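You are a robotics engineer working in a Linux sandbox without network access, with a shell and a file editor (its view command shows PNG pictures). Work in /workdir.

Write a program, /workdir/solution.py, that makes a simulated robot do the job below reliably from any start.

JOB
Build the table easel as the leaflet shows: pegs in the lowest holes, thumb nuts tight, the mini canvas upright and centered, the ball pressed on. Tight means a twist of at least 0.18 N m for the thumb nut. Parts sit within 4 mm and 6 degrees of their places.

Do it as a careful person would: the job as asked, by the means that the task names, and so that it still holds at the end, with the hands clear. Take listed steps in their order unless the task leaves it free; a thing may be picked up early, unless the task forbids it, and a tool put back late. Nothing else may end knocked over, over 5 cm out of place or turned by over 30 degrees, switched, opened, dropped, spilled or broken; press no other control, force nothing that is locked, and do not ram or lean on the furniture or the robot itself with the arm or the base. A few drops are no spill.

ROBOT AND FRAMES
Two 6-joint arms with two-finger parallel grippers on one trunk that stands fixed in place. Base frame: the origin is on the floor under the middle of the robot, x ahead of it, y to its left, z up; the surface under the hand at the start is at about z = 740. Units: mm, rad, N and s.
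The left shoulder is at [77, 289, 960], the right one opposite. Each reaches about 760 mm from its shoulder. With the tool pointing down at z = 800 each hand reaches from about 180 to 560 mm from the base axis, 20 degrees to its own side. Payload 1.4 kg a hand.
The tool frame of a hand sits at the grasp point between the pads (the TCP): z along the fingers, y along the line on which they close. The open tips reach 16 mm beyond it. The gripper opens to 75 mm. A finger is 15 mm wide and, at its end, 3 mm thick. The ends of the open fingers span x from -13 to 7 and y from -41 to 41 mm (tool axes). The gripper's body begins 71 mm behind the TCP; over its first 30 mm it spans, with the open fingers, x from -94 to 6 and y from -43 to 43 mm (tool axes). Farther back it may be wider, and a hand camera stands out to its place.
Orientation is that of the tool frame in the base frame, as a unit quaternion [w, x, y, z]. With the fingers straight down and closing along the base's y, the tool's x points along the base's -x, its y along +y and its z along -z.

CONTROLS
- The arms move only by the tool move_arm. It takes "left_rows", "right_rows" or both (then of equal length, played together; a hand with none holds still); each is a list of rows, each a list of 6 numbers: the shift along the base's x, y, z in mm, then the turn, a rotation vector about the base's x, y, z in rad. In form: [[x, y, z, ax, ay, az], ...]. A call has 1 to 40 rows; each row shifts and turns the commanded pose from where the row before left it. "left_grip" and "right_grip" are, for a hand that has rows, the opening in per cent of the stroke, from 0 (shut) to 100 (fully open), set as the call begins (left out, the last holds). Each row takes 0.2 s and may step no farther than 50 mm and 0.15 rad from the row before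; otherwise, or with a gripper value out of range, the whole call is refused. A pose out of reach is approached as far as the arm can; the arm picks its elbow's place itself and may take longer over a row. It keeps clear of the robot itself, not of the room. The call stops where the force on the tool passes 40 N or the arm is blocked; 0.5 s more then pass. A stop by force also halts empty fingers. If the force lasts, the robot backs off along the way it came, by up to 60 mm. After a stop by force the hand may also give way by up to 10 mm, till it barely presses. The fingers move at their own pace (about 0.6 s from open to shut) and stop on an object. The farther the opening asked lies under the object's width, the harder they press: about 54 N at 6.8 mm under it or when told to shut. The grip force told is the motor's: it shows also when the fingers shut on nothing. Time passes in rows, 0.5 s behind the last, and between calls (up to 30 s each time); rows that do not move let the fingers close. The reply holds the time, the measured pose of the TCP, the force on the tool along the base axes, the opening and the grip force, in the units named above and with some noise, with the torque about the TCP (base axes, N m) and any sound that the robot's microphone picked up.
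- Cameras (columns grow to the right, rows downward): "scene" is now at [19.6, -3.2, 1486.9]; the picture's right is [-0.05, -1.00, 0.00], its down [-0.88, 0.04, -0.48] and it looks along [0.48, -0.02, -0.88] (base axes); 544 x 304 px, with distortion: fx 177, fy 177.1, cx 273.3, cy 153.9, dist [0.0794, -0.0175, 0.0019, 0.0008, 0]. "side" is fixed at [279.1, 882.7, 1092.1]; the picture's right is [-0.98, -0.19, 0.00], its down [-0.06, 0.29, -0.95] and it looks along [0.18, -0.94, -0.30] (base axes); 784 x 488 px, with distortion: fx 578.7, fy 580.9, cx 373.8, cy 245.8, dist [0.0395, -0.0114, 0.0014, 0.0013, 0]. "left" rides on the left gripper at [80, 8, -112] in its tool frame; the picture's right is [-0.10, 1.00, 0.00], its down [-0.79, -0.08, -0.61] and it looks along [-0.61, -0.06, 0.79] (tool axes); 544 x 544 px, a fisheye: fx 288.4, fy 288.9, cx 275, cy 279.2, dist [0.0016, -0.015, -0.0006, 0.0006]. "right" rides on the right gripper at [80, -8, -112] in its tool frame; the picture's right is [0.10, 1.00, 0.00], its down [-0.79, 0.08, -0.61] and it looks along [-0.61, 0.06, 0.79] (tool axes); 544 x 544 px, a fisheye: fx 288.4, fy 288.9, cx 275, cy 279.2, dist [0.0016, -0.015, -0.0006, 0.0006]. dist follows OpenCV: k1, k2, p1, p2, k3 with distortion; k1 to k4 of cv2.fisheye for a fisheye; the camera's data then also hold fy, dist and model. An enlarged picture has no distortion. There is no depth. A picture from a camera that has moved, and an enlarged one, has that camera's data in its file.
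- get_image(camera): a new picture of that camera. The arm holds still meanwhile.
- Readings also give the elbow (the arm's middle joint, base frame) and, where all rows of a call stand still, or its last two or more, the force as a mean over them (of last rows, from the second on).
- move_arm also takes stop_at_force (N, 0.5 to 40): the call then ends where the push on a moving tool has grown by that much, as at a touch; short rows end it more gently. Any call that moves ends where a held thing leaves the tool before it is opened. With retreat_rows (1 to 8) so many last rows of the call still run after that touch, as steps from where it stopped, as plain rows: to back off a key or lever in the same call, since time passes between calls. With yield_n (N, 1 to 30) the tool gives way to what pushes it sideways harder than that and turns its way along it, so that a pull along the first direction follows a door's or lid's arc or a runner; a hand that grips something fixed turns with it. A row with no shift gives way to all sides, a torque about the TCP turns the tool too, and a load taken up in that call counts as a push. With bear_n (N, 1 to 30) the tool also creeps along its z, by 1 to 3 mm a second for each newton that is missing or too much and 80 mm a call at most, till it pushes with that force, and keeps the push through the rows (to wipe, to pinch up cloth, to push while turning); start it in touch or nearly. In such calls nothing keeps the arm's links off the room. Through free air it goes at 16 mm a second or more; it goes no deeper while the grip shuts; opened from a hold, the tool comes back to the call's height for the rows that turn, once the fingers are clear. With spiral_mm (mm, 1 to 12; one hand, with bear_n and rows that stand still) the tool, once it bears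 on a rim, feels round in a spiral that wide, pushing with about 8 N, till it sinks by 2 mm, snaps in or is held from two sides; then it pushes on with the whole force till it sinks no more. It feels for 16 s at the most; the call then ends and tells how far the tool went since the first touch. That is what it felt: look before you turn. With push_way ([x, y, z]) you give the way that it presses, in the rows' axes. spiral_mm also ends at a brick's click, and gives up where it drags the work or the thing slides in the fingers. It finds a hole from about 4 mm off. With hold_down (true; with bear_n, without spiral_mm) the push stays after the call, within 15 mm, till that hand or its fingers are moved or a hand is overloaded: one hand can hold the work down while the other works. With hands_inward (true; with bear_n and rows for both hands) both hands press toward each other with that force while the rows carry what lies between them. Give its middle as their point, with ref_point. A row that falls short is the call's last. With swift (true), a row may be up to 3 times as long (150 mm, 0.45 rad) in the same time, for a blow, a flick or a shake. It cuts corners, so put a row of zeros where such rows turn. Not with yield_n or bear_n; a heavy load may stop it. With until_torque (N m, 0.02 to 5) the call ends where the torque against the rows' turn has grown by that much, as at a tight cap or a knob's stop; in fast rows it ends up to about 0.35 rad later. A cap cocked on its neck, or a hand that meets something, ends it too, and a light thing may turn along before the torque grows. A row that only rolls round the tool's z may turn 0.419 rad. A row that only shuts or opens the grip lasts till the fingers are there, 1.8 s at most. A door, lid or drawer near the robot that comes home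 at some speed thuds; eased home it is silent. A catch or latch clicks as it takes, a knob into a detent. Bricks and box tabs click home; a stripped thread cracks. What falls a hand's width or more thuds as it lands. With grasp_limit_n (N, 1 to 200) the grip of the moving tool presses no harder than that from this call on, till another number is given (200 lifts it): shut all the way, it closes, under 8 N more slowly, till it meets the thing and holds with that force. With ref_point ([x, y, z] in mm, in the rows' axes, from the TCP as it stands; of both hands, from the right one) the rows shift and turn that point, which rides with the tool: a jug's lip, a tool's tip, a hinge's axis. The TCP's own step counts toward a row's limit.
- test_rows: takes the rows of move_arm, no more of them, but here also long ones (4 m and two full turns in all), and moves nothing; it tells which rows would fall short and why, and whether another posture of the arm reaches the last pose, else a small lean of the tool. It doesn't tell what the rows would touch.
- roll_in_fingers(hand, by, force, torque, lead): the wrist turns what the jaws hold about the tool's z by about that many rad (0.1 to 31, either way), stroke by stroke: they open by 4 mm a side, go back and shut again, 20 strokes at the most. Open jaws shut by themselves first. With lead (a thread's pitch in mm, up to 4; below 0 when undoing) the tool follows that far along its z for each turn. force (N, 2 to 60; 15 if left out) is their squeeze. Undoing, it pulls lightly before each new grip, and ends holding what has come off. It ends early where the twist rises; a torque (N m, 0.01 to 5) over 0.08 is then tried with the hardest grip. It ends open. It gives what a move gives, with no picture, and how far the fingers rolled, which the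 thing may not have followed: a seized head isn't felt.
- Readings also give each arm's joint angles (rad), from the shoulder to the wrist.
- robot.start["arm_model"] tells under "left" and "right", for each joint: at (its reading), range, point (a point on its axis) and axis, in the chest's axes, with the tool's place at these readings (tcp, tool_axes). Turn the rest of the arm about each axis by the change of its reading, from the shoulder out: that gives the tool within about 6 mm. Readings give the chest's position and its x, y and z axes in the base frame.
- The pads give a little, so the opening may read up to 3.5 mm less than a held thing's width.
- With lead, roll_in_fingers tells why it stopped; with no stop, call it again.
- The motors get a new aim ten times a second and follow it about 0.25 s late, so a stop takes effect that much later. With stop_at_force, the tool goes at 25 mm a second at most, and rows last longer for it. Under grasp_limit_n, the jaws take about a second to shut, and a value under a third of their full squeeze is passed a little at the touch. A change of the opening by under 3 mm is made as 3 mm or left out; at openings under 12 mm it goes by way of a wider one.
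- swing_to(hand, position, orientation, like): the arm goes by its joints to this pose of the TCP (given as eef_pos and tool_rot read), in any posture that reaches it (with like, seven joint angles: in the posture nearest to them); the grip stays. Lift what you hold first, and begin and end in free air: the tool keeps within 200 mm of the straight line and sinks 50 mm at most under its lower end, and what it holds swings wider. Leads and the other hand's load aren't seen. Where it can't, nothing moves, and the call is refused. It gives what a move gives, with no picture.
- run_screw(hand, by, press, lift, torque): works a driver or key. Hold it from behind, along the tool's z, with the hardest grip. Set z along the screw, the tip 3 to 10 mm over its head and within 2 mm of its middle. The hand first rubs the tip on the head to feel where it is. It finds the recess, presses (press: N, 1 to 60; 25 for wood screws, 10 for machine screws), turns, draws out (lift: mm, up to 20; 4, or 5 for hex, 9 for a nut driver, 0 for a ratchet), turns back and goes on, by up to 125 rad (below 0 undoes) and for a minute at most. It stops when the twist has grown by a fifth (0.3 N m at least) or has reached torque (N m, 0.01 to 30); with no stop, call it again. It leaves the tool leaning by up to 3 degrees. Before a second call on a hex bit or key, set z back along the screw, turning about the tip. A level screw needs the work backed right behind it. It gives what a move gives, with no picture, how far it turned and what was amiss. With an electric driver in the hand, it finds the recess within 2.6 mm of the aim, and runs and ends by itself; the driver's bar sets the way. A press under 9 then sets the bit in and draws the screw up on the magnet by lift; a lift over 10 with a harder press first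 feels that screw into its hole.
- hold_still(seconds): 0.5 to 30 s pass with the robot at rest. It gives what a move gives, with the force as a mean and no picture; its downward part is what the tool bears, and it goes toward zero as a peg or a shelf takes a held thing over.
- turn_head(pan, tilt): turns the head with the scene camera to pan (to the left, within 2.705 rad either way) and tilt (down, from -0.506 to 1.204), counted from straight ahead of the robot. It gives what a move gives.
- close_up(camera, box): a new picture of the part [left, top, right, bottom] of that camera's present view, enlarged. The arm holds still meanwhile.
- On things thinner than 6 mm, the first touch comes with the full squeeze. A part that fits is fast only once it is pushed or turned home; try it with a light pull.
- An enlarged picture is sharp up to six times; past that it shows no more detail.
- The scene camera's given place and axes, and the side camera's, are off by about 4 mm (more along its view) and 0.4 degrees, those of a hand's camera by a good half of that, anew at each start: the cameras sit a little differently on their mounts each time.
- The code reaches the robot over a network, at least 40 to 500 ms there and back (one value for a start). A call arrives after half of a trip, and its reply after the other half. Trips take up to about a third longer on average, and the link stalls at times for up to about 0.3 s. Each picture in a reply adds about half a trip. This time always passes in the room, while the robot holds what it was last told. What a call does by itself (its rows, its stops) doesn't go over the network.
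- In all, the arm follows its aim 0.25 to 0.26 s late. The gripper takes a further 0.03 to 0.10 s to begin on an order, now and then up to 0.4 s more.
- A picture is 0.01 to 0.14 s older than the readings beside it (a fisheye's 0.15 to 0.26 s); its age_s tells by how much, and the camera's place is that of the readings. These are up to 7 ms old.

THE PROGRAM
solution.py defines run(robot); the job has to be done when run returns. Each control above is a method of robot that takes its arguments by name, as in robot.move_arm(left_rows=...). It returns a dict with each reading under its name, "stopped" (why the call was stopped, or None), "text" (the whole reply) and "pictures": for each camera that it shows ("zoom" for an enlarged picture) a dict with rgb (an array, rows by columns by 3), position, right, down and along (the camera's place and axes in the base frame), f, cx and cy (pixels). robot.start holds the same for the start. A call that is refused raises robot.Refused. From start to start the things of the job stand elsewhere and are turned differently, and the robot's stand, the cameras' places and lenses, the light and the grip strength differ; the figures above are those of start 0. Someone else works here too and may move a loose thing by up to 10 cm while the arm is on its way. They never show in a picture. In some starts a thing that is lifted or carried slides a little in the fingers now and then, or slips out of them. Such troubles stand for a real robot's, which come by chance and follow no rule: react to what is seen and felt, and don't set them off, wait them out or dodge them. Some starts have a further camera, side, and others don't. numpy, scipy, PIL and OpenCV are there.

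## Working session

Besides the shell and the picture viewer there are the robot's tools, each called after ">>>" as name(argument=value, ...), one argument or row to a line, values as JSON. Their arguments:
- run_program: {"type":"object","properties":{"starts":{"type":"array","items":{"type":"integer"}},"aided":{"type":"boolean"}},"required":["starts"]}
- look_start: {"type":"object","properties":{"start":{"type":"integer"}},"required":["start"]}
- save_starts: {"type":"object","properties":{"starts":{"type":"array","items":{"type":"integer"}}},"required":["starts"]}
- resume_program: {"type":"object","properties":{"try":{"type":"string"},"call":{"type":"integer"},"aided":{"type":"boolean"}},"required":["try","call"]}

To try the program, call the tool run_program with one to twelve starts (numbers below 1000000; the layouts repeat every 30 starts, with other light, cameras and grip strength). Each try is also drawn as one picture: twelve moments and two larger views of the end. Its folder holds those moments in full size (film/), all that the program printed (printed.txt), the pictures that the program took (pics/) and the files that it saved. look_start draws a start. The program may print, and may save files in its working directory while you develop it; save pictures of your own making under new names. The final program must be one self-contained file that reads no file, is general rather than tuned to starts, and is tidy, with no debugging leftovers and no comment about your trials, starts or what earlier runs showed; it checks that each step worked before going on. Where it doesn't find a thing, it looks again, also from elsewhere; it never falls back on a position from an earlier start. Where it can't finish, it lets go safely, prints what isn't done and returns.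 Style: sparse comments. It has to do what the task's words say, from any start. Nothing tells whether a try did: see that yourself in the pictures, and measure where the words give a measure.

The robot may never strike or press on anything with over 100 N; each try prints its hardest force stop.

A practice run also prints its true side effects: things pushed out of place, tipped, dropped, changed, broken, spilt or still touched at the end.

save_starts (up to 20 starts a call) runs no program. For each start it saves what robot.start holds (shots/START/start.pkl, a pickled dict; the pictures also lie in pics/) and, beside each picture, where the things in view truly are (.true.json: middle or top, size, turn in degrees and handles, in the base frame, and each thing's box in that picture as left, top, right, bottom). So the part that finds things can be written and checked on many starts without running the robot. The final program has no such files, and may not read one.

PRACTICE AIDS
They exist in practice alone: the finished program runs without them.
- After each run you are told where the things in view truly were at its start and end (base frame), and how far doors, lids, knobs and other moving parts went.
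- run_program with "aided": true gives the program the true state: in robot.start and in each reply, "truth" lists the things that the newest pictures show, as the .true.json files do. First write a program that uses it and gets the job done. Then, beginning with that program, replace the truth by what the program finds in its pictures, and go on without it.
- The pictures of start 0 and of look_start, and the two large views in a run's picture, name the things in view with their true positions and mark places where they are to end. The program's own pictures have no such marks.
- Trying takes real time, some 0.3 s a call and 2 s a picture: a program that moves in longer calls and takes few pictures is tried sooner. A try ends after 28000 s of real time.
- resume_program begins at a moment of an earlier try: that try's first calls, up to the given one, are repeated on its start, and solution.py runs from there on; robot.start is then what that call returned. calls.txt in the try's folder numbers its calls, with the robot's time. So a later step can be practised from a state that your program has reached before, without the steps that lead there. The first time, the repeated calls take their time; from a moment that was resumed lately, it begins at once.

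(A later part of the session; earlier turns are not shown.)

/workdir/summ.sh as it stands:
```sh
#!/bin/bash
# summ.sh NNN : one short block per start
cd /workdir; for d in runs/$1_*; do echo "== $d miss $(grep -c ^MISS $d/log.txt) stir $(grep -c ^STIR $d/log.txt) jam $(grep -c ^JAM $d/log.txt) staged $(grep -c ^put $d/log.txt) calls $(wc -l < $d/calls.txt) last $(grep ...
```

>>> run_program(
  starts=[118,152,158,159,160,161,171,172,174,181],
  aided=true,
)

```text
start 118: the program ran to its end; ended at 2242 s after 1037 calls; force stops 1, the hardest at 45 N; side effects: none; picture: runs/066_start118/film.png
truly, at the start (base frame, mm): easel base middle [566.0, 212.0, 764.0], turned -102.0 degrees; easel upright middle [464.0, 543.0, 748.0], turned 2.0 degrees; ledge peg middle [671.0, -166.0, 747.0], turned 45.0 degrees; easel upright middle [512.0, 504.0, 748.0], turned -4.0 degrees; ledge peg middle [697.0, -34.0, 747.0], turned 85.0 degrees; canvas ledge middle [530.0, 37.0, 750.0], turned 0.0 degrees; cross rail middle [368.0, 70.0, 748.0], turned 91.0 degrees; easel mast middle [394.0, 456.0, 746.0], turned -11.0 degrees; mini canvas middle [696.0, 527.0, 821.0], turned -73.0 degrees; canvas clamp middle [475.0, -86.0, 753.0], turned -96.0 degrees; thumb nut middle [614.0, -69.0, 747.0], turned 144.0 degrees; thumb nut middle [503.0, -158.0, 747.0], turned -39.0 degrees; mast ball middle [384.0, 291.0, 751.0], turned 166.0 degrees; peg holder middle [410.0, -150.0, 755.0], turned -90.0 degrees; wine charm box middle [430.0, -590.0, 753.0], turned -82.0 degrees; varnish jar middle [430.0, -690.0, 760.0], turned -90.0 degrees
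truly, at the end (base frame, mm): easel base middle [603.0, 41.0, 764.0], turned 55.0 degrees; easel upright middle [649.0, 88.0, 848.0], turned 55.0 degrees; ledge peg middle [584.0, -26.0, 803.0], turned 65.0 degrees; easel upright middle [575.0, -19.0, 848.0], turned 55.0 degrees; ledge peg middle [673.0, 71.0, 800.0], turned 43.0 degrees; canvas ledge middle [628.0, 23.0, 819.0], turned 55.0 degrees; cross rail middle [601.0, 42.0, 916.0], turned -125.0 degrees; easel mast middle [394.0, 456.0, 746.0], turned -11.0 degrees; mini canvas middle [696.0, 527.0, 821.0], turned -73.0 degrees; canvas clamp middle [472.0, -96.0, 753.0], turned -99.0 degrees; thumb nut middle [630.0, -53.0, 747.0], turned 155.0 degrees; thumb nut middle [562.0, -10.0, 930.0], turned -86.0 degrees; mast ball middle [384.0, 291.0, 751.0], turned 166.0 degrees; wine charm box middle [430.0, -590.0, 753.0], turned -82.0 degrees; varnish jar middle [430.0, -690.0, 760.0], turned -90.0 degrees; brush box middle [540.0, -630.0, 751.0], turned -92.0 degrees

start 152: the program ran to its end; ended at 2450 s after 954 calls; force stops 0; side effects: none; picture: runs/066_start152/film.png
truly, at the start (base frame, mm): easel base middle [517.0, 110.0, 764.0], turned -87.0 degrees; easel upright middle [418.0, 458.0, 748.0], turned -3.0 degrees; ledge peg middle [388.0, -104.0, 747.0], turned 152.0 degrees; easel upright middle [565.0, 392.0, 748.0], turned -6.0 degrees; ledge peg middle [440.0, -213.0, 747.0], turned 76.0 degrees; canvas ledge middle [533.0, -52.0, 750.0], turned 3.0 degrees; cross rail middle [580.0, -152.0, 748.0], turned -13.0 degrees; easel mast middle [347.0, 341.0, 746.0], turned -3.0 degrees; mini canvas middle [721.0, 381.0, 821.0], turned -85.0 degrees; canvas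 clamp middle [296.0, -123.0, 753.0], turned -178.0 degrees; thumb nut middle [362.0, -43.0, 747.0], turned -45.0 degrees; thumb nut middle [468.0, -362.0, 747.0], turned -4.0 degrees; mast ball middle [523.0, -291.0, 751.0], turned -48.0 degrees; peg holder middle [360.0, -250.0, 755.0], turned -90.0 degrees
truly, at the end (base frame, mm): easel base middle [389.0, 88.0, 764.0], turned -177.0 degrees; easel upright middle [454.0, 102.0, 848.0], turned 2.0 degrees; ledge peg middle [324.0, 108.0, 803.0], turned -180.0 degrees; easel upright middle [324.0, 96.0, 848.0], turned 2.0 degrees; ledge peg middle [453.0, 114.0, 803.0], turned 174.0 degrees; canvas ledge middle [389.0, 118.0, 821.0], turned -178.0 degrees; cross rail middle [389.0, 86.0, 916.0], turned 3.0 degrees; easel mast middle [389.0, 91.0, 887.0], turned 3.0 degrees; mini canvas middle [388.0, 113.0, 898.0], turned -178.0 degrees; canvas clamp middle [389.0, 87.0, 976.0], turned -178.0 degrees; thumb nut middle [454.0, 87.0, 931.0], turned -110.0 degrees; thumb nut middle [325.0, 81.0, 931.0], turned 134.0 degrees; mast ball middle [390.0, 67.0, 1014.0], turned 9.0 degrees; peg holder middle [360.0, -250.0, 755.0], turned -90.0 degrees; wine charm box middle [380.0, -690.0, 753.0], turned -82.0 degrees; varnish jar middle [380.0, -790.0, 760.0], turned -90.0 degrees

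start 158: the program ran to its end; ended at 2339 s after 946 calls; force stops 0; side effects: none; picture: runs/066_start158/film.png
truly, at the start (base frame, mm): easel base middle [336.0, 140.0, 764.0], turned -171.0 degrees; easel upright middle [284.0, 445.0, 748.0], turned -1.0 degrees; ledge peg middle [188.0, 57.0, 747.0], turned 15.0 degrees; easel upright middle [360.0, 410.0, 748.0], turned -24.0 degrees; ledge peg middle [397.0, -271.0, 747.0], turned -88.0 degrees; canvas ledge middle [347.0, -32.0, 750.0], turned 173.0 degrees; cross rail middle [285.0, -159.0, 748.0], turned -6.0 degrees; easel mast middle [236.0, 414.0, 746.0], turned -4.0 degrees; mini canvas middle [582.0, 366.0, 821.0], turned -84.0 degrees; canvas clamp middle [517.0, -300.0, 753.0], turned 179.0 degrees; thumb nut middle [581.0, -156.0, 747.0], turned 120.0 degrees; thumb nut middle [315.0, -395.0, 747.0], turned 10.0 degrees; mast ball middle [516.0, 10.0, 751.0], turned 67.0 degrees; peg holder middle [260.0, -250.0, 755.0], turned -90.0 degrees; canvas holder middle [583.0, 366.0, 755.0], turned -84.0 degrees; leaflet middle [735.0, -76.0, 873.0], turned -94.0 degrees
truly, at the end (base frame, mm): easel base middle [331.0, 26.0, 764.0], turned 165.0 degrees; easel upright middle [397.0, 20.0, 848.0], turned -17.0 degrees; ledge peg middle [401.0, 32.0, 803.0], turned 156.0 degrees; easel upright middle [271.0, 54.0, 848.0], turned -17.0 degrees; ledge peg middle [275.0, 67.0, 803.0], turned 158.0 degrees; canvas ledge middle [339.0, 55.0, 821.0], turned 165.0 degrees; cross rail middle [331.0, 24.0, 916.0], turned -15.0 degrees; easel mast middle [332.0, 29.0, 887.0], turned -15.0 degrees; mini canvas middle [337.0, 51.0, 898.0], turned 165.0 degrees; canvas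 clamp middle [331.0, 25.0, 976.0], turned 165.0 degrees; thumb nut middle [267.0, 40.0, 931.0], turned 79.0 degrees; thumb nut middle [393.0, 5.0, 931.0], turned -22.0 degrees; mast ball middle [325.0, 5.0, 1014.0], turned 28.0 degrees; wine charm box middle [280.0, -690.0, 753.0], turned -82.0 degrees; peg holder middle [260.0, -250.0, 755.0], turned -90.0 degrees; brush box middle [390.0, -730.0, 751.0], turned -92.0 degrees

start 159: the program ran to its end; ended at 2356 s after 969 calls; force stops 0; side effects: none; picture: runs/066_start159/film.png
truly, at the start (base frame, mm): easel base middle [402.0, 237.0, 764.0], turned -124.0 degrees; easel upright middle [498.0, 482.0, 748.0], turned -1.0 degrees; ledge peg middle [312.0, -65.0, 747.0], turned 113.0 degrees; easel upright middle [407.0, 483.0, 748.0], turned 9.0 degrees; ledge peg middle [618.0, -172.0, 747.0], turned -94.0 degrees; canvas ledge middle [430.0, 24.0, 750.0], turned -167.0 degrees; cross rail middle [435.0, -72.0, 748.0], turned 178.0 degrees; easel mast middle [329.0, 561.0, 746.0], turned 1.0 degrees; mini canvas middle [678.0, 510.0, 821.0], turned -118.0 degrees; canvas clamp middle [363.0, -250.0, 753.0], turned -109.0 degrees; thumb nut middle [630.0, 191.0, 747.0], turned -11.0 degrees; thumb nut middle [650.0, -69.0, 747.0], turned -12.0 degrees; mast ball middle [645.0, 244.0, 751.0], turned 34.0 degrees; peg holder middle [360.0, -150.0, 755.0], turned -90.0 degrees
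truly, at the end (base frame, mm): easel base middle [408.0, 193.0, 764.0], turned 104.0 degrees; easel upright middle [403.0, 259.0, 848.0], turned 103.0 degrees; ledge peg middle [447.0, 135.0, 803.0], turned 105.0 degrees; easel upright middle [435.0, 133.0, 848.0], turned 103.0 degrees; ledge peg middle [415.0, 262.0, 803.0], turned -82.0 degrees; canvas ledge middle [438.0, 200.0, 821.0], turned 104.0 degrees; cross rail middle [407.0, 192.0, 916.0], turned 105.0 degrees; easel mast middle [411.0, 194.0, 887.0], turned 104.0 degrees; mini canvas middle [433.0, 199.0, 898.0], turned 104.0 degrees; canvas clamp middle [407.0, 192.0, 976.0], turned 104.0 degrees; thumb nut middle [421.0, 129.0, 931.0], turned -68.0 degrees; thumb nut middle [389.0, 255.0, 931.0], turned 10.0 degrees; mast ball middle [388.0, 188.0, 1014.0], turned -40.0 degrees; wine charm box middle [380.0, -590.0, 753.0], turned -82.0 degrees; varnish jar middle [380.0, -690.0, 760.0], turned -90.0 degrees; brush box middle [490.0, -630.0, 751.0], turned -92.0 degrees

start 160: the program ran to its end; ended at 2217 s after 910 calls; force stops 0; side effects: none; picture: runs/066_start160/film.png
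truly, at the start (base frame, mm): easel base middle [433.0, 93.0, 764.0], turned 96.0 degrees; easel upright middle [342.0, 311.0, 748.0], turned -6.0 degrees; ledge peg middle [339.0, -432.0, 747.0], turned 65.0 degrees; easel upright middle [430.0, 380.0, 748.0], turned -10.0 degrees; ledge peg middle [605.0, -144.0, 747.0], turned 116.0 degrees; canvas ledge middle [434.0, -95.0, 750.0], turned -175.0 degrees; cross rail middle [415.0, -197.0, 748.0], turned 20.0 degrees; easel mast middle [270.0, 386.0, 746.0], turned 4.0 degrees; mini canvas middle [537.0, 400.0, 821.0], turned -73.0 degrees; canvas clamp middle [590.0, -251.0, 753.0], turned -103.0 degrees; thumb nut middle [257.0, 40.0, 747.0], turned 44.0 degrees; thumb nut middle [437.0, -277.0, 747.0], turned 96.0 degrees; mast ball middle [276.0, -135.0, 751.0], turned -45.0 degrees; peg holder middle [310.0, -300.0, 755.0], turned -90.0 degrees; wine charm box middle [330.0, -740.0, 753.0], turned -82.0 degrees; brush box middle [440.0, -780.0, 751.0], turned -92.0 degrees
truly, at the end (base frame, mm): easel base middle [340.0, 46.0, 764.0], turned 180.0 degrees; easel upright middle [405.0, 57.0, 848.0], turned -1.0 degrees; ledge peg middle [405.0, 70.0, 803.0], turned 171.0 degrees; easel upright middle [275.0, 58.0, 848.0], turned -1.0 degrees; ledge peg middle [275.0, 70.0, 803.0], turned 3.0 degrees; canvas ledge middle [340.0, 76.0, 821.0], turned 180.0 degrees; cross rail middle [340.0, 45.0, 916.0], turned 0.0 degrees; easel mast middle [340.0, 49.0, 887.0], turned 0.0 degrees; mini canvas middle [340.0, 72.0, 898.0], turned 180.0 degrees; canvas clamp middle [339.0, 45.0, 976.0], turned 180.0 degrees; thumb nut middle [275.0, 43.0, 931.0], turned -67.0 degrees; thumb nut middle [404.0, 42.0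, 931.0], turned 99.0 degrees; mast ball middle [339.0, 25.0, 1014.0], turned -76.0 degrees; peg holder middle [310.0, -300.0, 755.0], turned -90.0 degrees; wine charm box middle [330.0, -740.0, 753.0], turned -82.0 degrees; canvas holder middle [533.0, 400.0, 755.0], turned -72.0 degrees

start 161: the program ran to its end; ended at 2068 s after 868 calls; force stops 0; side effects: none; picture: runs/066_start161/film.png
truly, at the start (base frame, mm): easel base middle [438.0, 226.0, 764.0], turned 170.0 degrees; easel upright middle [313.0, 470.0, 748.0], turned 5.0 degrees; ledge peg middle [394.0, -135.0, 747.0], turned -50.0 degrees; easel upright middle [434.0, 480.0, 748.0], turned 1.0 degrees; ledge peg middle [294.0, -24.0, 747.0], turned 115.0 degrees; canvas ledge middle [500.0, -259.0, 750.0], turned 97.0 degrees; cross rail middle [411.0, -17.0, 748.0], turned -122.0 degrees; easel mast middle [231.0, 456.0, 746.0], turned -5.0 degrees; mini canvas middle [508.0, 489.0, 821.0], turned -91.0 degrees; canvas clamp middle [370.0, -265.0, 753.0], turned -46.0 degrees; thumb nut middle [509.0, 75.0, 747.0], turned -35.0 degrees; thumb nut middle [528.0, 1.0, 747.0], turned -12.0 degrees; mast ball middle [260.0, -276.0, 751.0], turned -13.0 degrees; wine charm box middle [280.0, -640.0, 753.0], turned -82.0 degrees; peg holder middle [260.0, -200.0, 755.0], turned -90.0 degrees; brush box middle [390.0, -680.0, 751.0], turned -92.0 degrees
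truly, at the end (base frame, mm): easel base middle [330.0, 50.0, 764.0], turned 165.0 degrees; easel upright middle [396.0, 44.0, 848.0], turned -15.0 degrees; ledge peg middle [273.0, 89.0, 803.0], turned 166.0 degrees; easel upright middle [270.0, 78.0, 848.0], turned -15.0 degrees; ledge peg middle [400.0, 56.0, 803.0], turned 157.0 degrees; canvas ledge middle [339.0, 79.0, 821.0], turned 165.0 degrees; cross rail middle [331.0, 49.0, 916.0], turned 165.0 degrees; easel mast middle [331.0, 53.0, 887.0], turned -15.0 degrees; mini canvas middle [337.0, 75.0, 898.0], turned 165.0 degrees; canvas clamp middle [331.0, 49.0, 976.0], turned 165.0 degrees; thumb nut middle [392.0, 30.0, 931.0], turned 30.0 degrees; thumb nut middle [266.0, 63.0, 931.0], turned 1.0 degrees; mast ball middle [325.0, 30.0, 1015.0], turned -73.0 degrees; wine charm box middle [280.0, -640.0, 753.0], turned -82.0 degrees; brush box middle [390.0, -680.0, 751.0], turned -92.0 degrees; canvas holder middle [509.0, 489.0, 755.0], turned -91.0 degrees

start 171: the program ran to its end; ended at 2137 s after 931 calls; force stops 0; side effects: none; picture: runs/066_start171/film.png
truly, at the start (base frame, mm): easel base middle [326.0, 229.0, 764.0], turned -174.0 degrees; easel upright middle [319.0, 539.0, 748.0], turned 8.0 degrees; ledge peg middle [199.0, -226.0, 747.0], turned -175.0 degrees; easel upright middle [450.0, 492.0, 748.0], turned -17.0 degrees; ledge peg middle [338.0, -139.0, 747.0], turned -163.0 degrees; canvas ledge middle [370.0, 41.0, 750.0], turned 0.0 degrees; cross rail middle [493.0, -91.0, 748.0], turned 147.0 degrees; easel mast middle [252.0, 542.0, 746.0], turned 5.0 degrees; mini canvas middle [586.0, 401.0, 821.0], turned -117.0 degrees; canvas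 clamp middle [302.0, -283.0, 753.0], turned -78.0 degrees; thumb nut middle [303.0, 99.0, 747.0], turned -175.0 degrees; thumb nut middle [521.0, -190.0, 747.0], turned 102.0 degrees; mast ball middle [527.0, 229.0, 751.0], turned -72.0 degrees; wine charm box middle [280.0, -590.0, 753.0], turned -82.0 degrees; peg holder middle [260.0, -150.0, 755.0], turned -90.0 degrees; brush box middle [390.0, -630.0, 751.0], turned -92.0 degrees
truly, at the end (base frame, mm): easel base middle [345.0, 32.0, 764.0], turned 166.0 degrees; easel upright middle [285.0, 59.0, 848.0], turned -16.0 degrees; ledge peg middle [289.0, 72.0, 803.0], turned 161.0 degrees; easel upright middle [411.0, 27.0, 848.0], turned -16.0 degrees; ledge peg middle [414.0, 40.0, 803.0], turned 158.0 degrees; canvas ledge middle [353.0, 61.0, 821.0], turned 166.0 degrees; cross rail middle [344.0, 31.0, 916.0], turned 166.0 degrees; easel mast middle [345.0, 35.0, 887.0], turned -14.0 degrees; mini canvas middle [351.0, 57.0, 898.0], turned 166.0 degrees; canvas clamp middle [344.0, 31.0, 976.0], turned 165.0 degrees; thumb nut middle [281.0, 45.0, 931.0], turned 138.0 degrees; thumb nut middle [407.0, 13.0, 931.0], turned 49.0 degrees; mast ball middle [339.0, 12.0, 1014.0], turned -144.0 degrees; wine charm box middle [280.0, -590.0, 753.0], turned -82.0 degrees; brush box middle [390.0, -630.0, 751.0], turned -92.0 degrees; varnish jar middle [280.0, -690.0, 760.0], turned -90.0 degrees

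start 172: the program ran to its end; ended at 2660 s after 1046 calls; force stops 0; side effects: none; picture: runs/066_start172/film.png
truly, at the start (base frame, mm): easel base middle [472.0, 182.0, 764.0], turned -122.0 degrees; easel upright middle [459.0, 501.0, 748.0], turned 7.0 degrees; ledge peg middle [334.0, 6.0, 747.0], turned -130.0 degrees; easel upright middle [505.0, 481.0, 748.0], turned 0.0 degrees; ledge peg middle [479.0, -153.0, 747.0], turned 10.0 degrees; canvas ledge middle [514.0, -7.0, 750.0], turned 178.0 degrees; cross rail middle [472.0, -85.0, 748.0], turned 173.0 degrees; easel mast middle [374.0, 505.0, 746.0], turned -3.0 degrees; mini canvas middle [641.0, 468.0, 821.0], turned -129.0 degrees; canvas clamp middle [550.0, -232.0, 753.0], turned 2.0 degrees; thumb nut middle [694.0, -57.0, 747.0], turned -12.0 degrees; thumb nut middle [611.0, -111.0, 747.0], turned -49.0 degrees; mast ball middle [713.0, 85.0, 751.0], turned 81.0 degrees; peg holder middle [410.0, -200.0, 755.0], turned -90.0 degrees; wine charm box middle [430.0, -640.0, 753.0], turned -82.0 degrees; varnish jar middle [430.0, -740.0, 760.0], turned -90.0 degrees
truly, at the end (base frame, mm): easel base middle [463.0, -9.0, 764.0], turned 75.0 degrees; easel upright middle [457.0, -75.0, 848.0], turned 74.0 degrees; ledge peg middle [501.0, 48.0, 803.0], turned 69.0 degrees; easel upright middle [490.0, 52.0, 848.0], turned 74.0 degrees; ledge peg middle [470.0, -78.0, 803.0], turned 71.0 degrees; canvas ledge middle [492.0, -16.0, 821.0], turned 75.0 degrees; cross rail middle [461.0, -8.0, 916.0], turned 75.0 degrees; easel mast middle [465.0, -9.0, 887.0], turned 75.0 degrees; mini canvas middle [488.0, -14.0, 898.0], turned 75.0 degrees; canvas clamp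 middle [461.0, -9.0, 976.0], turned 75.0 degrees; thumb nut middle [476.0, 55.0, 931.0], turned -81.0 degrees; thumb nut middle [443.0, -71.0, 931.0], turned -77.0 degrees; mast ball middle [442.0, -4.0, 1015.0], turned 76.0 degrees; wine charm box middle [430.0, -640.0, 753.0], turned -82.0 degrees; varnish jar middle [430.0, -740.0, 760.0], turned -90.0 degrees; peg holder middle [410.0, -200.0, 755.0], turned -90.0 degrees

start 174: the program ran to its end; ended at 2883 s after 1311 calls; force stops 0; side effects: none; picture: runs/066_start174/film.png
truly, at the start (base frame, mm): easel base middle [496.0, 146.0, 764.0], turned -163.0 degrees; easel upright middle [458.0, 436.0, 748.0], turned -9.0 degrees; ledge peg middle [703.0, -92.0, 747.0], turned 29.0 degrees; easel upright middle [561.0, 399.0, 748.0], turned 14.0 degrees; ledge peg middle [569.0, -5.0, 747.0], turned -40.0 degrees; canvas ledge middle [725.0, 152.0, 750.0], turned -92.0 degrees; cross rail middle [442.0, -75.0, 748.0], turned 58.0 degrees; easel mast middle [384.0, 447.0, 746.0], turned 6.0 degrees; mini canvas middle [711.0, 424.0, 821.0], turned -52.0 degrees; canvas clamp middle [554.0, -183.0, 753.0], turned -149.0 degrees; thumb nut middle [659.0, -173.0, 747.0], turned -153.0 degrees; thumb nut middle [644.0, -2.0, 747.0], turned 156.0 degrees; mast ball middle [516.0, -284.0, 751.0], turned 156.0 degrees; peg holder middle [410.0, -250.0, 755.0], turned -90.0 degrees; wine charm box middle [430.0, -690.0, 753.0], turned -82.0 degrees
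truly, at the end (base frame, mm): easel base middle [437.0, -46.0, 764.0], turned -105.0 degrees; easel upright middle [443.0, 19.0, 848.0], turned 75.0 degrees; ledge peg middle [398.0, -102.0, 803.0], turned -132.0 degrees; easel upright middle [410.0, -105.0, 848.0], turned 75.0 degrees; ledge peg middle [431.0, 23.0, 803.0], turned -114.0 degrees; canvas ledge middle [408.0, -38.0, 821.0], turned -105.0 degrees; cross rail middle [439.0, -47.0, 916.0], turned 75.0 degrees; easel mast middle [434.0, -45.0, 887.0], turned 75.0 degrees; mini canvas middle [412.0, -40.0, 898.0], turned -105.0 degrees; canvas clamp middle [438.0, -47.0, 976.0], turned -105.0 degrees; thumb nut middle [458.0, 16.0, 931.0], turned -92.0 degrees; thumb nut middle [424.0, -109.0, 931.0], turned 171.0 degrees; mast ball middle [458.0, -52.0, 1014.0], turned -174.0 degrees; peg holder middle [410.0, -250.0, 755.0], turned -90.0 degrees; wine charm box middle [430.0, -690.0, 753.0], turned -82.0 degrees

start 181: the program ran to its end; ended at 2494 s after 1157 calls; force stops 0; side effects: none; picture: runs/066_start181/film.png
truly, at the start (base frame, mm): easel base middle [551.0, 133.0, 764.0], turned 5.0 degrees; easel upright middle [566.0, 399.0, 748.0], turned -11.0 degrees; ledge peg middle [392.0, -389.0, 747.0], turned -2.0 degrees; easel upright middle [451.0, 337.0, 748.0], turned 12.0 degrees; ledge peg middle [378.0, 53.0, 747.0], turned -51.0 degrees; canvas ledge middle [574.0, -83.0, 750.0], turned 20.0 degrees; cross rail middle [549.0, -243.0, 748.0], turned 17.0 degrees; easel mast middle [378.0, 291.0, 746.0], turned 0.0 degrees; mini canvas middle [738.0, 366.0, 821.0], turned -99.0 degrees; canvas clamp middle [723.0, 56.0, 753.0], turned -112.0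 degrees; thumb nut middle [494.0, -326.0, 747.0], turned -168.0 degrees; thumb nut middle [420.0, -159.0, 747.0], turned 130.0 degrees; mast ball middle [729.0, -206.0, 751.0], turned -16.0 degrees; peg holder middle [410.0, -300.0, 755.0], turned -90.0 degrees
truly, at the end (base frame, mm): easel base middle [416.0, -102.0, 764.0], turned 88.0 degrees; easel upright middle [429.0, -38.0, 848.0], turned 87.0 degrees; ledge peg middle [436.0, -168.0, 803.0], turned 86.0 degrees; easel upright middle [425.0, -167.0, 848.0], turned 87.0 degrees; ledge peg middle [442.0, -39.0, 803.0], turned 83.0 degrees; canvas ledge middle [446.0, -103.0, 821.0], turned 88.0 degrees; cross rail middle [414.0, -102.0, 916.0], turned 88.0 degrees; easel mast middle [419.0, -102.0, 887.0], turned 88.0 degrees; mini canvas middle [442.0, -103.0, 898.0], turned 88.0 degrees; canvas clamp middle [414.0, -101.0, 976.0], turned 88.0 degrees; thumb nut middle [410.0, -167.0, 931.0], turned -112.0 degrees; thumb nut middle [415.0, -37.0, 931.0], turned -28.0 degrees; mast ball middle [394.0, -100.0, 1014.0], turned 46.0 degrees; peg holder middle [410.0, -300.0, 755.0], turned -90.0 degrees; wine charm box middle [430.0, -740.0, 753.0], turned -82.0 degrees
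```

```bash
cd /workdir; ./summ.sh 066 14; for d in runs/066_*; do echo $d; grep ^TRIAL $d/log.txt; done
```

```text
== runs/066_start118 miss 1 stir 5 jam 6 staged 15 calls 1037 last 6 nut 1448 196
347:TROUBLE the ledge can't be made out at the easel 
349:   # 344 move_arm heard: thud, thud
382:TROUBLE the ledge can't be made out at the easel 
424:TROUBLE the ledge can't be made out at the easel 
455:TROUBLE the ledge can't be made out at the easel 
491:TROUBLE the ledge can't be made out at the easel 
537:TROUBLE the ledge can't be made out at the easel 
584:TROUBLE the ledge can't be made out at the easel 
628:TROUBLE the ledge can't be made out at the easel 
679:TROUBLE the ledge can't be made out at the easel 
906:TROUBLE the nut isn't where it was 
928:TROUBLE the nut can't be moved 
938:TROUBLE the nut can't be moved 
948:TROUBLE the nut can't be moved 
VERDICT upright[0,0,0] upright[0,1,0] peg[-1,-1,0] peg[0,-18,-6] ledge[0,0,-3] rail[0,2,1] nut[0,1,0] nut[-130,1,0] mast[220,432,-67] canvas[451,241,-37] clamp[-187,69,-216] ball[79,346,-208]
== runs/066_start152 miss 0 stir 1 jam 9 staged 3 calls 954 last 15 ball 1354 176
533:TROUBLE the mast lies the other way round 
543:TROUBLE the mast lies the other way round 
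566:TROUBLE the mast lies the other way round 
576:TROUBLE the mast lies the other way round 
804:DONE 1354 176
VERDICT upright[-1,1,0] upright[-1,0,0] peg[0,-1,0] peg[-1,-2,0] ledge[-1,0,-1] rail[0,3,1] nut[0,2,0] nut[-1,2,0] mast[1,3,0] canvas[0,4,-1] clamp[1,4,-1] ball[2,5,-2]
== runs/066_start158 miss 2 stir 2 jam 1 staged 4 calls 946 last 15 ball 1317 175
548:TROUBLE the mast lies the other way round 
770:DONE 1317 175
VERDICT upright[0,0,0] upright[0,0,0] peg[-1,-2,0] peg[-1,-2,-1] ledge[0,0,-1] rail[-1,1,1] nut[0,1,1] nut[0,0,1] mast[0,2,0] canvas[1,3,-1] clamp[0,3,-1] ball[-1,4,-2]
== runs/066_start159 miss 0 stir 1 jam 3 staged 6 calls 969 last 15 ball 1373 200
286:   # 269 move_arm stopped in row 40 (left hand): the held thing left the tool; the commanded pose is now t
287:TROUBLE the left arm was stopped: stopped in row 40 (left hand): the held thing left the tool; the command
779:DONE 1373 200
VERDICT upright[0,0,0] upright[0,0,0] peg[-1,-2,0] peg[0,-2,0] ledge[0,-1,-1] rail[-1,1,1] nut[0,0,1] nut[0,0,1] mast[0,2,0] canvas[0,2,-1] clamp[-1,2,-1] ball[-1,3,-2]
== runs/066_start160 miss 0 stir 0 jam 6 staged 3 calls 910 last 15 ball 1251 175
239:TROUBLE the peg isn't where it was 
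596:RESEAT canvas left 1.7282553062545911 False
756:DONE 1251 175
VERDICT upright[0,1,0] upright[0,0,0] peg[0,-2,-1] peg[0,-2,-1] ledge[0,0,-1] rail[0,1,1] nut[1,0,1] nut[0,0,1] mast[0,2,0] canvas[0,2,-1] clamp[0,3,-1] ball[1,3,-1]
== runs/066_start161 miss 0 stir 1 jam 1 staged 4 calls 868 last 15 ball 1138 160
689:DONE 1138 160
VERDICT upright[0,0,0] upright[0,0,0] peg[-1,-2,0] peg[0,-1,0] ledge[-1,0,-1] rail[-1,0,1] nut[-1,0,1] nut[0,1,1] mast[0,2,0] canvas[0,2,-1] clamp[-1,2,-2] ball[0,3,-1]
== runs/066_start171 miss 0 stir 1 jam 4 staged 6 calls 931 last 15 ball 1234 171
742:DONE 1234 171
VERDICT upright[0,0,0] upright[0,0,0] peg[0,-2,0] peg[-1,-3,-1] ledge[-1,0,-1] rail[1,1,1] nut[0,0,1] nut[0,0,1] mast[0,2,0] canvas[0,2,-1] clamp[0,2,-1] ball[0,3,-1]
== runs/066_start172 miss 1 stir 1 jam 7 staged 9 calls 1046 last 15 ball 1463 207
153:TROUBLE the peg isn't where it was 
817:DONE 1463 207
VERDICT upright[0,0,0] upright[1,1,0] peg[0,-2,0] peg[1,0,0] ledge[1,0,-1] rail[0,2,1] nut[0,1,1] nut[0,2,1] mast[1,3,0] canvas[2,3,-1] clamp[2,4,-1] ball[1,4,-2]
== runs/066_start174 miss 5 stir 6 jam 6 staged 7 calls 1311 last 15 ball 1695 231
204:TROUBLE the upright isn't where it was 
348:TROUBLE the peg isn't where it was 
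584:TROUBLE the rail doesn't go in 
890:RESEAT canvas right 1.7282553062545911 False
1050:DONE 1695 231
VERDICT upright[1,1,0] upright[-1,0,0] peg[0,-2,0] peg[-1,-1,0] ledge[0,0,-1] rail[-1,1,1] nut[0,0,1] nut[-1,1,1] mast[0,2,0] canvas[0,3,-1] clamp[0,2,-1] ball[0,3,-1]
== runs/066_start181 miss 5 stir 8 jam 6 staged 7 calls 1157 last 15 ball 1499 210
457:TROUBLE the rail doesn't go in 
882:DONE 1499 210
VERDICT upright[0,0,0] upright[-1,0,0] peg[0,-1,0] peg[-1,-1,0] ledge[-1,0,-1] rail[0,2,1] nut[0,1,1] nut[0,0,1] mast[-1,2,0] canvas[0,3,-1] clamp[-1,3,-1] ball[-1,3,-1]
runs/066_start118
runs/066_start152
TRIAL R saw 2.0 at [8.4, 5.3] closing 0.7 ball[2,8,-1] ball[2,8,-1] clamp[1,6,-1] canvas[0,6,-1] rail[0,4,0] peg[0,-1,0] [389.0, 88.0, 764.0]
TRIAL B saw 2.9 at [-11.1, -7.5] closing 0.7 ball[0,3,-1] ball[0,3,-1] clamp[0,3,-1] canvas[0,3,-1] rail[0,2,1] peg[0,-1,0] [389.0, 88.0, 764.0]
TRIAL R saw 0.6 at [8.6, 5.6] closing 0.7 ball[0,8,-1] ball[0,8,-1] clamp[0,7,-1] canvas[0,6,-1] rail[0,4,0] peg[0,-1,0] [389.0, 88.0, 764.0]
TRIAL C saw -1.1 at [-12.5] closing 0.7 ball[2,3,-1] ball[2,3,-1] clamp[1,3,-1] canvas[0,4,-1] rail[0,2,1] peg[0,-1,0] [389.0, 88.0, 764.0]
TRIAL R saw -0.5 at [7.0, 2.6] closing 0.7 ball[-1,7,-1] ball[-1,7,-1] clamp[0,6,-1] canvas[0,5,-1] rail[0,4,0] peg[0,-1,0] [389.0, 88.0, 764.0]
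TRIAL D saw 0.8 at [-17.3, -11.6] closing 0.7 ball[0,4,-2] ball[0,4,-2] clamp[0,3,-1] canvas[0,4,-1] rail[0,2,1] peg[0,-1,0] [389.0, 88.0, 764.0]
TRIAL R saw 0.1 at [7.4, 2.6] closing 0.7 ball[0,7,-1] ball[0,7,-1] clamp[0,6,-1] canvas[0,5,-1] rail[0,4,0] peg[0,-1,0] [389.0, 88.0, 764.0]
TRIAL E saw 1.1 at [-8.1] closing 0.7 ball[0,4,-2] ball[0,4,-2] clamp[0,4,-1] canvas[0,4,-1] rail[0,2,1] peg[0,-1,0] [389.0, 88.0, 764.0]
TRIAL R saw 0.1 at [6.0, 3.0] closing 0.7 ball[0,8,-1] ball[0,8,-1] clamp[-1,7,-1] canvas[0,6,-1] rail[0,4,0] peg[0,-1,0] [389.0, 88.0, 764.0]
TRIAL A saw 2.0 at [-11.9, -3.4] closing 0.7 ball[0,3,-2] ball[0,3,-2] clamp[0,3,-1] canvas[0,4,-1] rail[0,2,1] peg[0,-1,0] [389.0, 88.0, 764.0]
runs/066_start158
TRIAL R saw 2.6 at [8.0, 3.4] closing 0.5 ball[-1,4,-2] ball[-1,4,-2] clamp[-1,4,-1] canvas[1,3,-1] rail[-1,1,1] peg[-1,-2,0] [331.0, 26.0, 764.0]
TRIAL B saw 3.1 at [-9.0, -4.3] closing 0.5 ball[0,4,-2] ball[0,4,-2] clamp[-1,4,-1] canvas[1,3,-1] rail[-1,1,1] peg[-1,-2,0] [331.0, 26.0, 764.0]
TRIAL R saw 2.7 at [7.5, 3.0] closing 0.5 ball[0,4,-2] ball[0,4,-2] clamp[-1,4,-1] canvas[1,3,-1] rail[-1,1,1] peg[-1,-2,0] [331.0, 26.0, 764.0]
TRIAL C saw 2.8 at [-8.6] closing 0.5 ball[0,5,-2] ball[0,5,-2] clamp[-1,4,-1] canvas[1,3,-1] rail[-1,1,1] peg[-1,-2,0] [331.0, 26.0, 764.0]
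TRIAL R saw 3.5 at [7.3, 3.0] closing 0.5 ball[-1,4,-2] ball[-1,4,-2] clamp[-1,4,-1] canvas[1,3,-1] rail[-1,1,1] peg[-1,-2,0] [331.0, 26.0, 764.0]
TRIAL D saw 2.9 at [-14.3, -7.3] closing 0.5 ball[0,5,-2] ball[0,5,-2] clamp[-1,4,-1] canvas[1,3,-1] rail[-1,1,1] peg[-1,-2,0] [331.0, 26.0, 764.0]
TRIAL R saw 3.2 at [8.0, 3.3] closing 0.5 ball[0,4,-2] ball[0,4,-2] clamp[-1,4,-1] canvas[1,3,-1] rail[-1,1,1] peg[-1,-2,0] [331.0, 26.0, 764.0]
TRIAL E saw 3.4 at [-5.6] closing 0.5 ball[0,4,-2] ball[0,4,-2] clamp[-1,4,-1] canvas[1,3,-1] rail[-1,1,1] peg[-1,-2,0] [331.0, 26.0, 764.0]
TRIAL R saw 2.7 at [6.5, 2.5] closing 0.5 ball[0,4,-2] ball[0,4,-2] clamp[0,4,-1] canvas[1,3,-1] rail[-1,1,1] peg[-1,-2,0] [331.0, 26.0, 764.0]
TRIAL A saw 2.9 at [-9.6, -1.6] closing 0.5 ball[0,4,-2] ball[0,4,-2] clamp[0,3,-1] canvas[1,3,-1] rail[-1,1,1] peg[-1,-2,0] [331.0, 26.0, 764.0]
runs/066_start159
TRIAL R saw 2.8 at [8.4, 3.4] closing 0.5 ball[-1,4,-2] ball[-1,4,-2] clamp[-1,3,-1] canvas[0,3,-1] rail[0,2,1] peg[-1,-2,0] [408.0, 193.0, 764.0]
TRIAL B saw 3.3 at [-10.2, -5.4] closing 0.5 ball[0,4,-2] ball[0,4,-2] clamp[-1,3,-1] canvas[0,3,-1] rail[0,2,1] peg[-1,-2,0] [408.0, 193.0, 764.0]
TRIAL R saw 3.1 at [8.8, 3.4] closing 0.5 ball[0,5,-2] ball[0,5,-2] clamp[0,4,-1] canvas[0,3,-1] rail[0,2,1] peg[-1,-2,0] [408.0, 193.0, 764.0]
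TRIAL C saw 3.3 at [-10.0] closing 0.5 ball[0,5,-2] ball[0,5,-2] clamp[0,5,-1] canvas[0,3,-1] rail[0,2,1] peg[-1,-2,0] [408.0, 193.0, 764.0]
TRIAL R saw 3.4 at [7.4, 2.7] closing 0.5 ball[0,5,-2] ball[0,5,-2] clamp[0,4,-1] canvas[0,3,-1] rail[0,2,1] peg[-1,-2,0] [408.0, 193.0, 764.0]
TRIAL D saw 3.0 at [-14.8, -8.0] closing 0.5 ball[0,5,-2] ball[0,5,-2] clamp[0,5,-1] canvas[0,4,-1] rail[0,2,1] peg[-1,-2,0] [408.0, 193.0, 764.0]
TRIAL R saw 2.9 at [7.5, 2.8] closing 0.5 ball[0,5,-2] ball[0,5,-2] clamp[0,4,-1] canvas[0,4,-1] rail[0,2,1] peg[-1,-2,0] [408.0, 193.0, 764.0]
TRIAL E saw 2.8 at [-6.3] closing 0.5 ball[0,5,-2] ball[0,5,-2] clamp[0,4,-1] canvas[0,3,-1] rail[0,2,1] peg[-1,-2,0] [408.0, 193.0, 764.0]
TRIAL R saw 2.3 at [7.6, 3.6] closing 0.5 ball[-1,5,-2] ball[-1,5,-2] clamp[0,5,-1] canvas[0,4,-1] rail[0,2,1] peg[-1,-2,0] [408.0, 193.0, 764.0]
TRIAL A saw 2.8 at [-10.4, -0.8] closing 0.5 ball[0,3,-2] ball[0,3,-2] clamp[-1,3,-1] canvas[0,3,-1] rail[-1,1,1] peg[-1,-2,0] [408.0, 193.0, 764.0]
runs/066_start160
TRIAL R saw 1.8 at [7.8, 3.3] closing 0.7 ball[1,5,-2] ball[1,5,-2] clamp[0,4,-1] canvas[0,3,-1] rail[0,3,1] peg[0,-2,-1] [340.0, 46.0, 764.0]
TRIAL B saw 3.0 at [-10.1, -6.7] closing 0.7 ball[1,3,-1] ball[1,3,-1] clamp[0,2,-1] canvas[0,2,-1] rail[0,1,1] peg[0,-2,-1] [340.0, 46.0, 764.0]
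TRIAL R saw 1.6 at [8.4, 4.5] closing 0.7 ball[1,5,-2] ball[1,5,-2] clamp[0,5,-1] canvas[0,4,-1] rail[0,3,0] peg[0,-2,-1] [340.0, 46.0, 764.0]
TRIAL C saw 2.9 at [-9.9] closing 0.7 ball[1,2,-1] ball[1,2,-1] clamp[0,2,-1] canvas[0,3,-1] rail[0,1,1] peg[0,-2,-1] [340.0, 46.0, 764.0]
TRIAL R saw 1.0 at [7.6, 4.0] closing 0.7 ball[1,5,-2] ball[1,5,-2] clamp[1,5,-1] canvas[0,4,-1] rail[0,3,0] peg[0,-2,-1] [340.0, 46.0, 764.0]
TRIAL D saw 2.9 at [-15.4, -8.8] closing 0.7 ball[1,3,-2] ball[1,3,-2] clamp[1,3,-1] canvas[0,3,-1] rail[0,1,1] peg[0,-2,-1] [340.0, 46.0, 764.0]
TRIAL R saw 1.7 at [8.2, 4.1] closing 0.7 ball[1,5,-2] ball[1,5,-2] clamp[1,5,-1] canvas[0,4,-1] rail[0,3,0] peg[0,-2,-1] [340.0, 46.0, 764.0]
TRIAL E saw 2.8 at [-6.7] closing 0.7 ball[1,3,-2] ball[1,3,-2] clamp[1,3,-1] canvas[0,3,-1] rail[0,2,1] peg[0,-2,-1] [340.0, 46.0, 764.0]
TRIAL R saw 1.6 at [8.0, 4.4] closing 0.7 ball[1,6,-1] ball[1,6,-1] clamp[1,5,-1] canvas[0,4,-1] rail[0,3,0] peg[0,-2,-1] [340.0, 46.0, 764.0]
TRIAL A saw 2.8 at [-12.6, -3.1] closing 0.7 ball[1,3,-2] ball[1,3,-2] clamp[1,3,-1] canvas[0,3,-1] rail[0,1,1] peg[0,-2,-1] [340.0, 46.0, 764.0]
runs/066_start161
TRIAL R saw 2.4 at [8.5, 3.9] closing 0.4 ball[0,7,-1] ball[0,7,-1] clamp[-1,5,-1] canvas[0,4,-1] rail[-1,4,0] peg[0,-1,0] [330.0, 50.0, 764.0]
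TRIAL B saw 4.2 at [-10.7, -5.5] closing 0.4 ball[0,5,-2] ball[0,5,-2] clamp[-1,4,-1] canvas[0,3,-1] rail[-1,1,1] peg[0,-1,0] [330.0, 50.0, 764.0]
TRIAL R saw 3.7 at [8.3, 4.3] closing 0.4 ball[0,7,-1] ball[0,7,-1] clamp[-1,6,-1] canvas[0,4,-1] rail[-1,4,0] peg[0,-1,0] [330.0, 50.0, 764.0]
TRIAL C saw 4.4 at [-11.8] closing 0.4 ball[0,7,-1] ball[0,7,-1] clamp[0,6,-1] canvas[0,5,-1] rail[-1,4,0] peg[0,-1,0] [330.0, 50.0, 764.0]
TRIAL R saw 3.6 at [7.9, 5.3] closing 0.4 ball[0,8,-1] ball[0,8,-1] clamp[0,6,-1] canvas[0,5,-1] rail[-1,4,0] peg[0,-1,0] [330.0, 50.0, 764.0]
TRIAL D saw 3.6 at [-15.6, -9.3] closing 0.4 ball[0,6,-1] ball[0,6,-1] clamp[-1,5,-1] canvas[0,4,-1] rail[-1,3,0] peg[0,-1,0] [330.0, 50.0, 764.0]
TRIAL R saw 2.9 at [7.4, 4.4] closing 0.4 ball[0,7,-1] ball[0,7,-1] clamp[0,6,-1] canvas[0,5,-1] rail[-1,4,0] peg[0,-1,0] [330.0, 50.0, 764.0]
TRIAL E saw 3.0 at [-6.9] closing 0.4 ball[0,7,-1] ball[0,7,-1] clamp[0,6,-1] canvas[0,5,-1] rail[-1,4,0] peg[0,-1,0] [330.0, 50.0, 764.0]
TRIAL R saw 2.8 at [7.1, 3.3] closing 0.4 ball[0,7,-1] ball[0,7,-1] clamp[0,6,-1] canvas[0,5,-1] rail[-1,4,0] peg[0,-1,0] [330.0, 50.0, 764.0]
TRIAL A saw 3.2 at [-11.8, -2.2] closing 0.4 ball[0,3,-1] ball[0,3,-1] clamp[-1,3,-1] canvas[0,3,-1] rail[-1,0,1] peg[-1,-2,0] [330.0, 50.0, 764.0]
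runs/066_start171
TRIAL R saw 3.1 at [9.6, 5.1] closing 0.5 ball[0,4,-2] ball[0,4,-2] clamp[0,3,-1] canvas[0,2,-1] rail[0,2,1] peg[0,-2,0] [345.0, 32.0, 764.0]
TRIAL B saw 3.2 at [-8.5, -3.3] closing 0.5 ball[0,4,-2] ball[0,4,-2] clamp[0,3,-1] canvas[0,2,-1] rail[0,2,1] peg[0,-3,-1] [345.0, 32.0, 764.0]
TRIAL R saw 3.1 at [8.2, 3.8] closing 0.5 ball[0,4,-2] ball[0,4,-2] clamp[0,3,-1] canvas[0,3,-1] rail[0,2,1] peg[0,-3,-1] [345.0, 32.0, 764.0]
TRIAL C saw 3.1 at [-9.5] closing 0.5 ball[0,4,-2] ball[0,4,-2] clamp[0,4,-1] canvas[0,3,-1] rail[0,2,1] peg[0,-3,-1] [345.0, 32.0, 764.0]
TRIAL R saw 3.3 at [8.1, 2.9] closing 0.5 ball[0,4,-2] ball[0,4,-2] clamp[0,3,-1] canvas[0,3,-1] rail[0,2,1] peg[0,-3,-1] [345.0, 32.0, 764.0]
TRIAL D saw 2.6 at [-13.9, -6.8] closing 0.5 ball[0,4,-2] ball[0,4,-2] clamp[0,4,-1] canvas[0,3,-1] rail[0,2,1] peg[0,-3,-1] [345.0, 32.0, 764.0]
TRIAL R saw 3.0 at [7.6, 2.5] closing 0.5 ball[-1,4,-2] ball[-1,4,-2] clamp[0,3,-1] canvas[0,3,-1] rail[0,2,1] peg[0,-3,-1] [345.0, 32.0, 764.0]
TRIAL E saw 2.9 at [-6.4] closing 0.5 ball[0,4,-2] ball[0,4,-2] clamp[0,4,-1] canvas[0,3,-1] rail[0,2,1] peg[0,-3,-1] [345.0, 32.0, 764.0]
TRIAL R saw 2.5 at [7.2, 2.9] closing 0.5 ball[1,4,-2] ball[1,4,-2] clamp[0,3,-1] canvas[0,3,-1] rail[0,2,1] peg[0,-3,-1] [345.0, 32.0, 764.0]
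TRIAL A saw 2.6 at [-9.1, -0.2] closing 0.5 ball[1,3,-2] ball[1,3,-2] clamp[1,3,-1] canvas[0,3,-1] rail[1,1,1] peg[0,-3,-1] [345.0, 32.0, 764.0]
runs/066_start172
TRIAL R saw 3.4 at [8.6, 4.9] closing 0.4 ball[1,6,-1] ball[1,6,-1] clamp[1,6,-1] canvas[1,4,-1] rail[0,3,0] peg[0,-2,0] [463.0, -9.0, 764.0]
TRIAL B saw 4.2 at [-9.7, -6.1] closing 0.4 ball[0,4,-1] ball[0,4,-1] clamp[1,3,-1] canvas[2,3,-1] rail[0,2,1] peg[0,-2,0] [463.0, -9.0, 764.0]
TRIAL R saw 2.3 at [8.1, 5.0] closing 0.4 ball[1,7,-1] ball[1,7,-1] clamp[0,6,-1] canvas[1,5,-1] rail[1,4,0] peg[0,-2,0] [463.0, -9.0, 764.0]
TRIAL C saw 3.8 at [-9.8] closing 0.4 ball[0,4,-1] ball[0,4,-1] clamp[0,3,-1] canvas[2,3,-1] rail[0,2,1] peg[0,-2,0] [463.0, -9.0, 764.0]
TRIAL R saw 2.2 at [7.8, 3.5] closing 0.4 ball[0,6,-1] ball[0,6,-1] clamp[0,6,-1] canvas[1,5,-1] rail[1,3,0] peg[0,-2,0] [463.0, -9.0, 764.0]
TRIAL D saw 3.3 at [-12.9, -7.0] closing 0.4 ball[0,4,-1] ball[0,4,-1] clamp[0,3,-1] canvas[2,3,-1] rail[0,2,1] peg[0,-2,0] [463.0, -9.0, 764.0]
TRIAL R saw 1.6 at [8.0, 3.8] closing 0.4 ball[1,6,-1] ball[1,6,-1] clamp[1,6,-1] canvas[1,5,-1] rail[1,3,0] peg[0,-2,0] [463.0, -9.0, 764.0]
TRIAL E saw 3.1 at [-6.0] closing 0.4 ball[0,4,-1] ball[0,4,-1] clamp[1,3,-1] canvas[2,3,-1] rail[0,2,1] peg[0,-3,-1] [463.0, -9.0, 764.0]
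TRIAL R saw 1.7 at [7.8, 3.7] closing 0.4 ball[1,7,-1] ball[1,7,-1] clamp[1,6,-1] canvas[1,5,-1] rail[1,4,0] peg[0,-2,0] [463.0, -9.0, 764.0]
TRIAL A saw 3.1 at [-9.6, -1.3] closing 0.4 ball[-1,4,-1] ball[-1,4,-1] clamp[-1,4,-1] canvas[2,3,-1] rail[0,2,1] peg[0,-3,-1] [463.0, -9.0, 764.0]
runs/066_start174
TRIAL R saw 1.1 at [8.8, 3.6] closing 0.7 ball[1,7,-1] ball[1,7,-1] clamp[0,6,-1] canvas[0,5,-1] rail[0,4,0] peg[0,-1,0] [437.0, -46.0, 764.0]
TRIAL B saw 1.1 at [-11.6, -6.5] closing 0.7 ball[1,3,-1] ball[1,3,-1] clamp[1,2,-1] canvas[0,3,-1] rail[-1,1,1] peg[0,-2,0] [437.0, -46.0, 764.0]
TRIAL R saw 0.2 at [8.8, 5.9] closing 0.9 ball[-1,8,-1] ball[-1,8,-1] clamp[0,7,-1] canvas[0,6,-1] rail[0,4,0] peg[0,-1,0] [437.0, -46.0, 764.0]
TRIAL C saw 0.4 at [-10.5] closing 0.7 ball[0,3,-1] ball[0,3,-1] clamp[0,3,-1] canvas[0,3,-1] rail[0,1,1] peg[0,-2,0] [437.0, -46.0, 764.0]
TRIAL R saw 0.6 at [9.0, 4.9] closing 0.9 ball[-1,8,-1] ball[-1,8,-1] clamp[0,7,-1] canvas[0,6,-1] rail[0,4,0] peg[0,-1,0] [437.0, -46.0, 764.0]
TRIAL D saw 1.0 at [-16.2, -10.2] closing 0.7 ball[0,3,-1] ball[0,3,-1] clamp[0,3,-1] canvas[0,3,-1] rail[0,1,1] peg[0,-2,0] [437.0, -46.0, 764.0]
TRIAL R saw 0.8 at [8.8, 5.4] closing 0.9 ball[-1,8,-1] ball[-1,8,-1] clamp[0,7,-1] canvas[0,6,-1] rail[0,4,0] peg[0,-1,0] [437.0, -46.0, 764.0]
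TRIAL E saw 1.5 at [-6.4] closing 0.7 ball[0,4,-2] ball[0,4,-2] clamp[0,3,-1] canvas[1,3,-1] rail[0,2,1] peg[0,-2,0] [437.0, -46.0, 764.0]
TRIAL R saw 0.8 at [8.8, 4.1] closing 0.9 ball[0,8,-1] ball[0,8,-1] clamp[0,7,-1] canvas[0,5,-1] rail[0,4,0] peg[0,-1,0] [437.0, -46.0, 764.0]
TRIAL A saw 1.0 at [-12.2, -2.4] closing 0.7 ball[0,4,-2] ball[0,4,-2] clamp[1,3,-1] canvas[1,3,-1] rail[0,2,1] peg[0,-2,0] [437.0, -46.0, 764.0]
runs/066_start181
TRIAL R saw 1.9 at [8.5, 4.1] closing 0.5 ball[0,6,-1] ball[0,6,-1] clamp[0,5,-1] canvas[0,4,-1] rail[0,3,0] peg[0,-1,0] [416.0, -102.0, 764.0]
TRIAL B saw 3.4 at [-9.9, -6.2] closing 0.5 ball[0,4,-2] ball[0,4,-2] clamp[0,3,-1] canvas[0,3,-1] rail[0,2,1] peg[0,-1,0] [416.0, -102.0, 764.0]
TRIAL R saw 2.2 at [7.7, 3.2] closing 0.5 ball[1,6,-1] ball[1,6,-1] clamp[1,5,-1] canvas[0,5,-1] rail[0,3,0] peg[0,-1,0] [416.0, -102.0, 764.0]
TRIAL C saw 3.1 at [-10.1] closing 0.5 ball[0,5,-2] ball[0,5,-2] clamp[1,4,-1] canvas[0,4,-1] rail[0,2,1] peg[0,-1,0] [416.0, -102.0, 764.0]
TRIAL R saw 2.1 at [7.5, 3.2] closing 0.5 ball[-1,6,-1] ball[-1,6,-1] clamp[0,6,-1] canvas[0,5,-1] rail[0,4,0] peg[0,-1,0] [416.0, -102.0, 764.0]
TRIAL D saw 2.9 at [-14.2, -7.9] closing 0.5 ball[0,4,-2] ball[0,4,-2] clamp[0,4,-1] canvas[0,4,-1] rail[0,2,1] peg[0,-1,0] [416.0, -102.0, 764.0]
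TRIAL R saw 1.3 at [7.7, 3.8] closing 0.5 ball[-1,6,-1] ball[-1,6,-1] clamp[0,6,-1] canvas[0,5,-1] rail[0,3,0] peg[0,-1,0] [416.0, -102.0, 764.0]
TRIAL E saw 2.3 at [-7.5] closing 0.5 ball[0,4,-2] ball[0,4,-2] clamp[0,4,-1] canvas[0,4,-1] rail[0,2,1] peg[0,-1,0] [416.0, -102.0, 764.0]
TRIAL R saw 1.1 at [7.8, 3.6] closing 0.5 ball[0,6,-1] ball[0,6,-1] clamp[0,6,-1] canvas[0,5,-1] rail[0,4,0] peg[0,-1,0] [416.0, -102.0, 764.0]
TRIAL A saw 2.3 at [-10.8, -1.1] closing 0.5 ball[1,4,-2] ball[1,4,-2] clamp[1,4,-1] canvas[0,3,-1] rail[0,2,1] peg[0,-1,0] [416.0, -102.0, 764.0]
```

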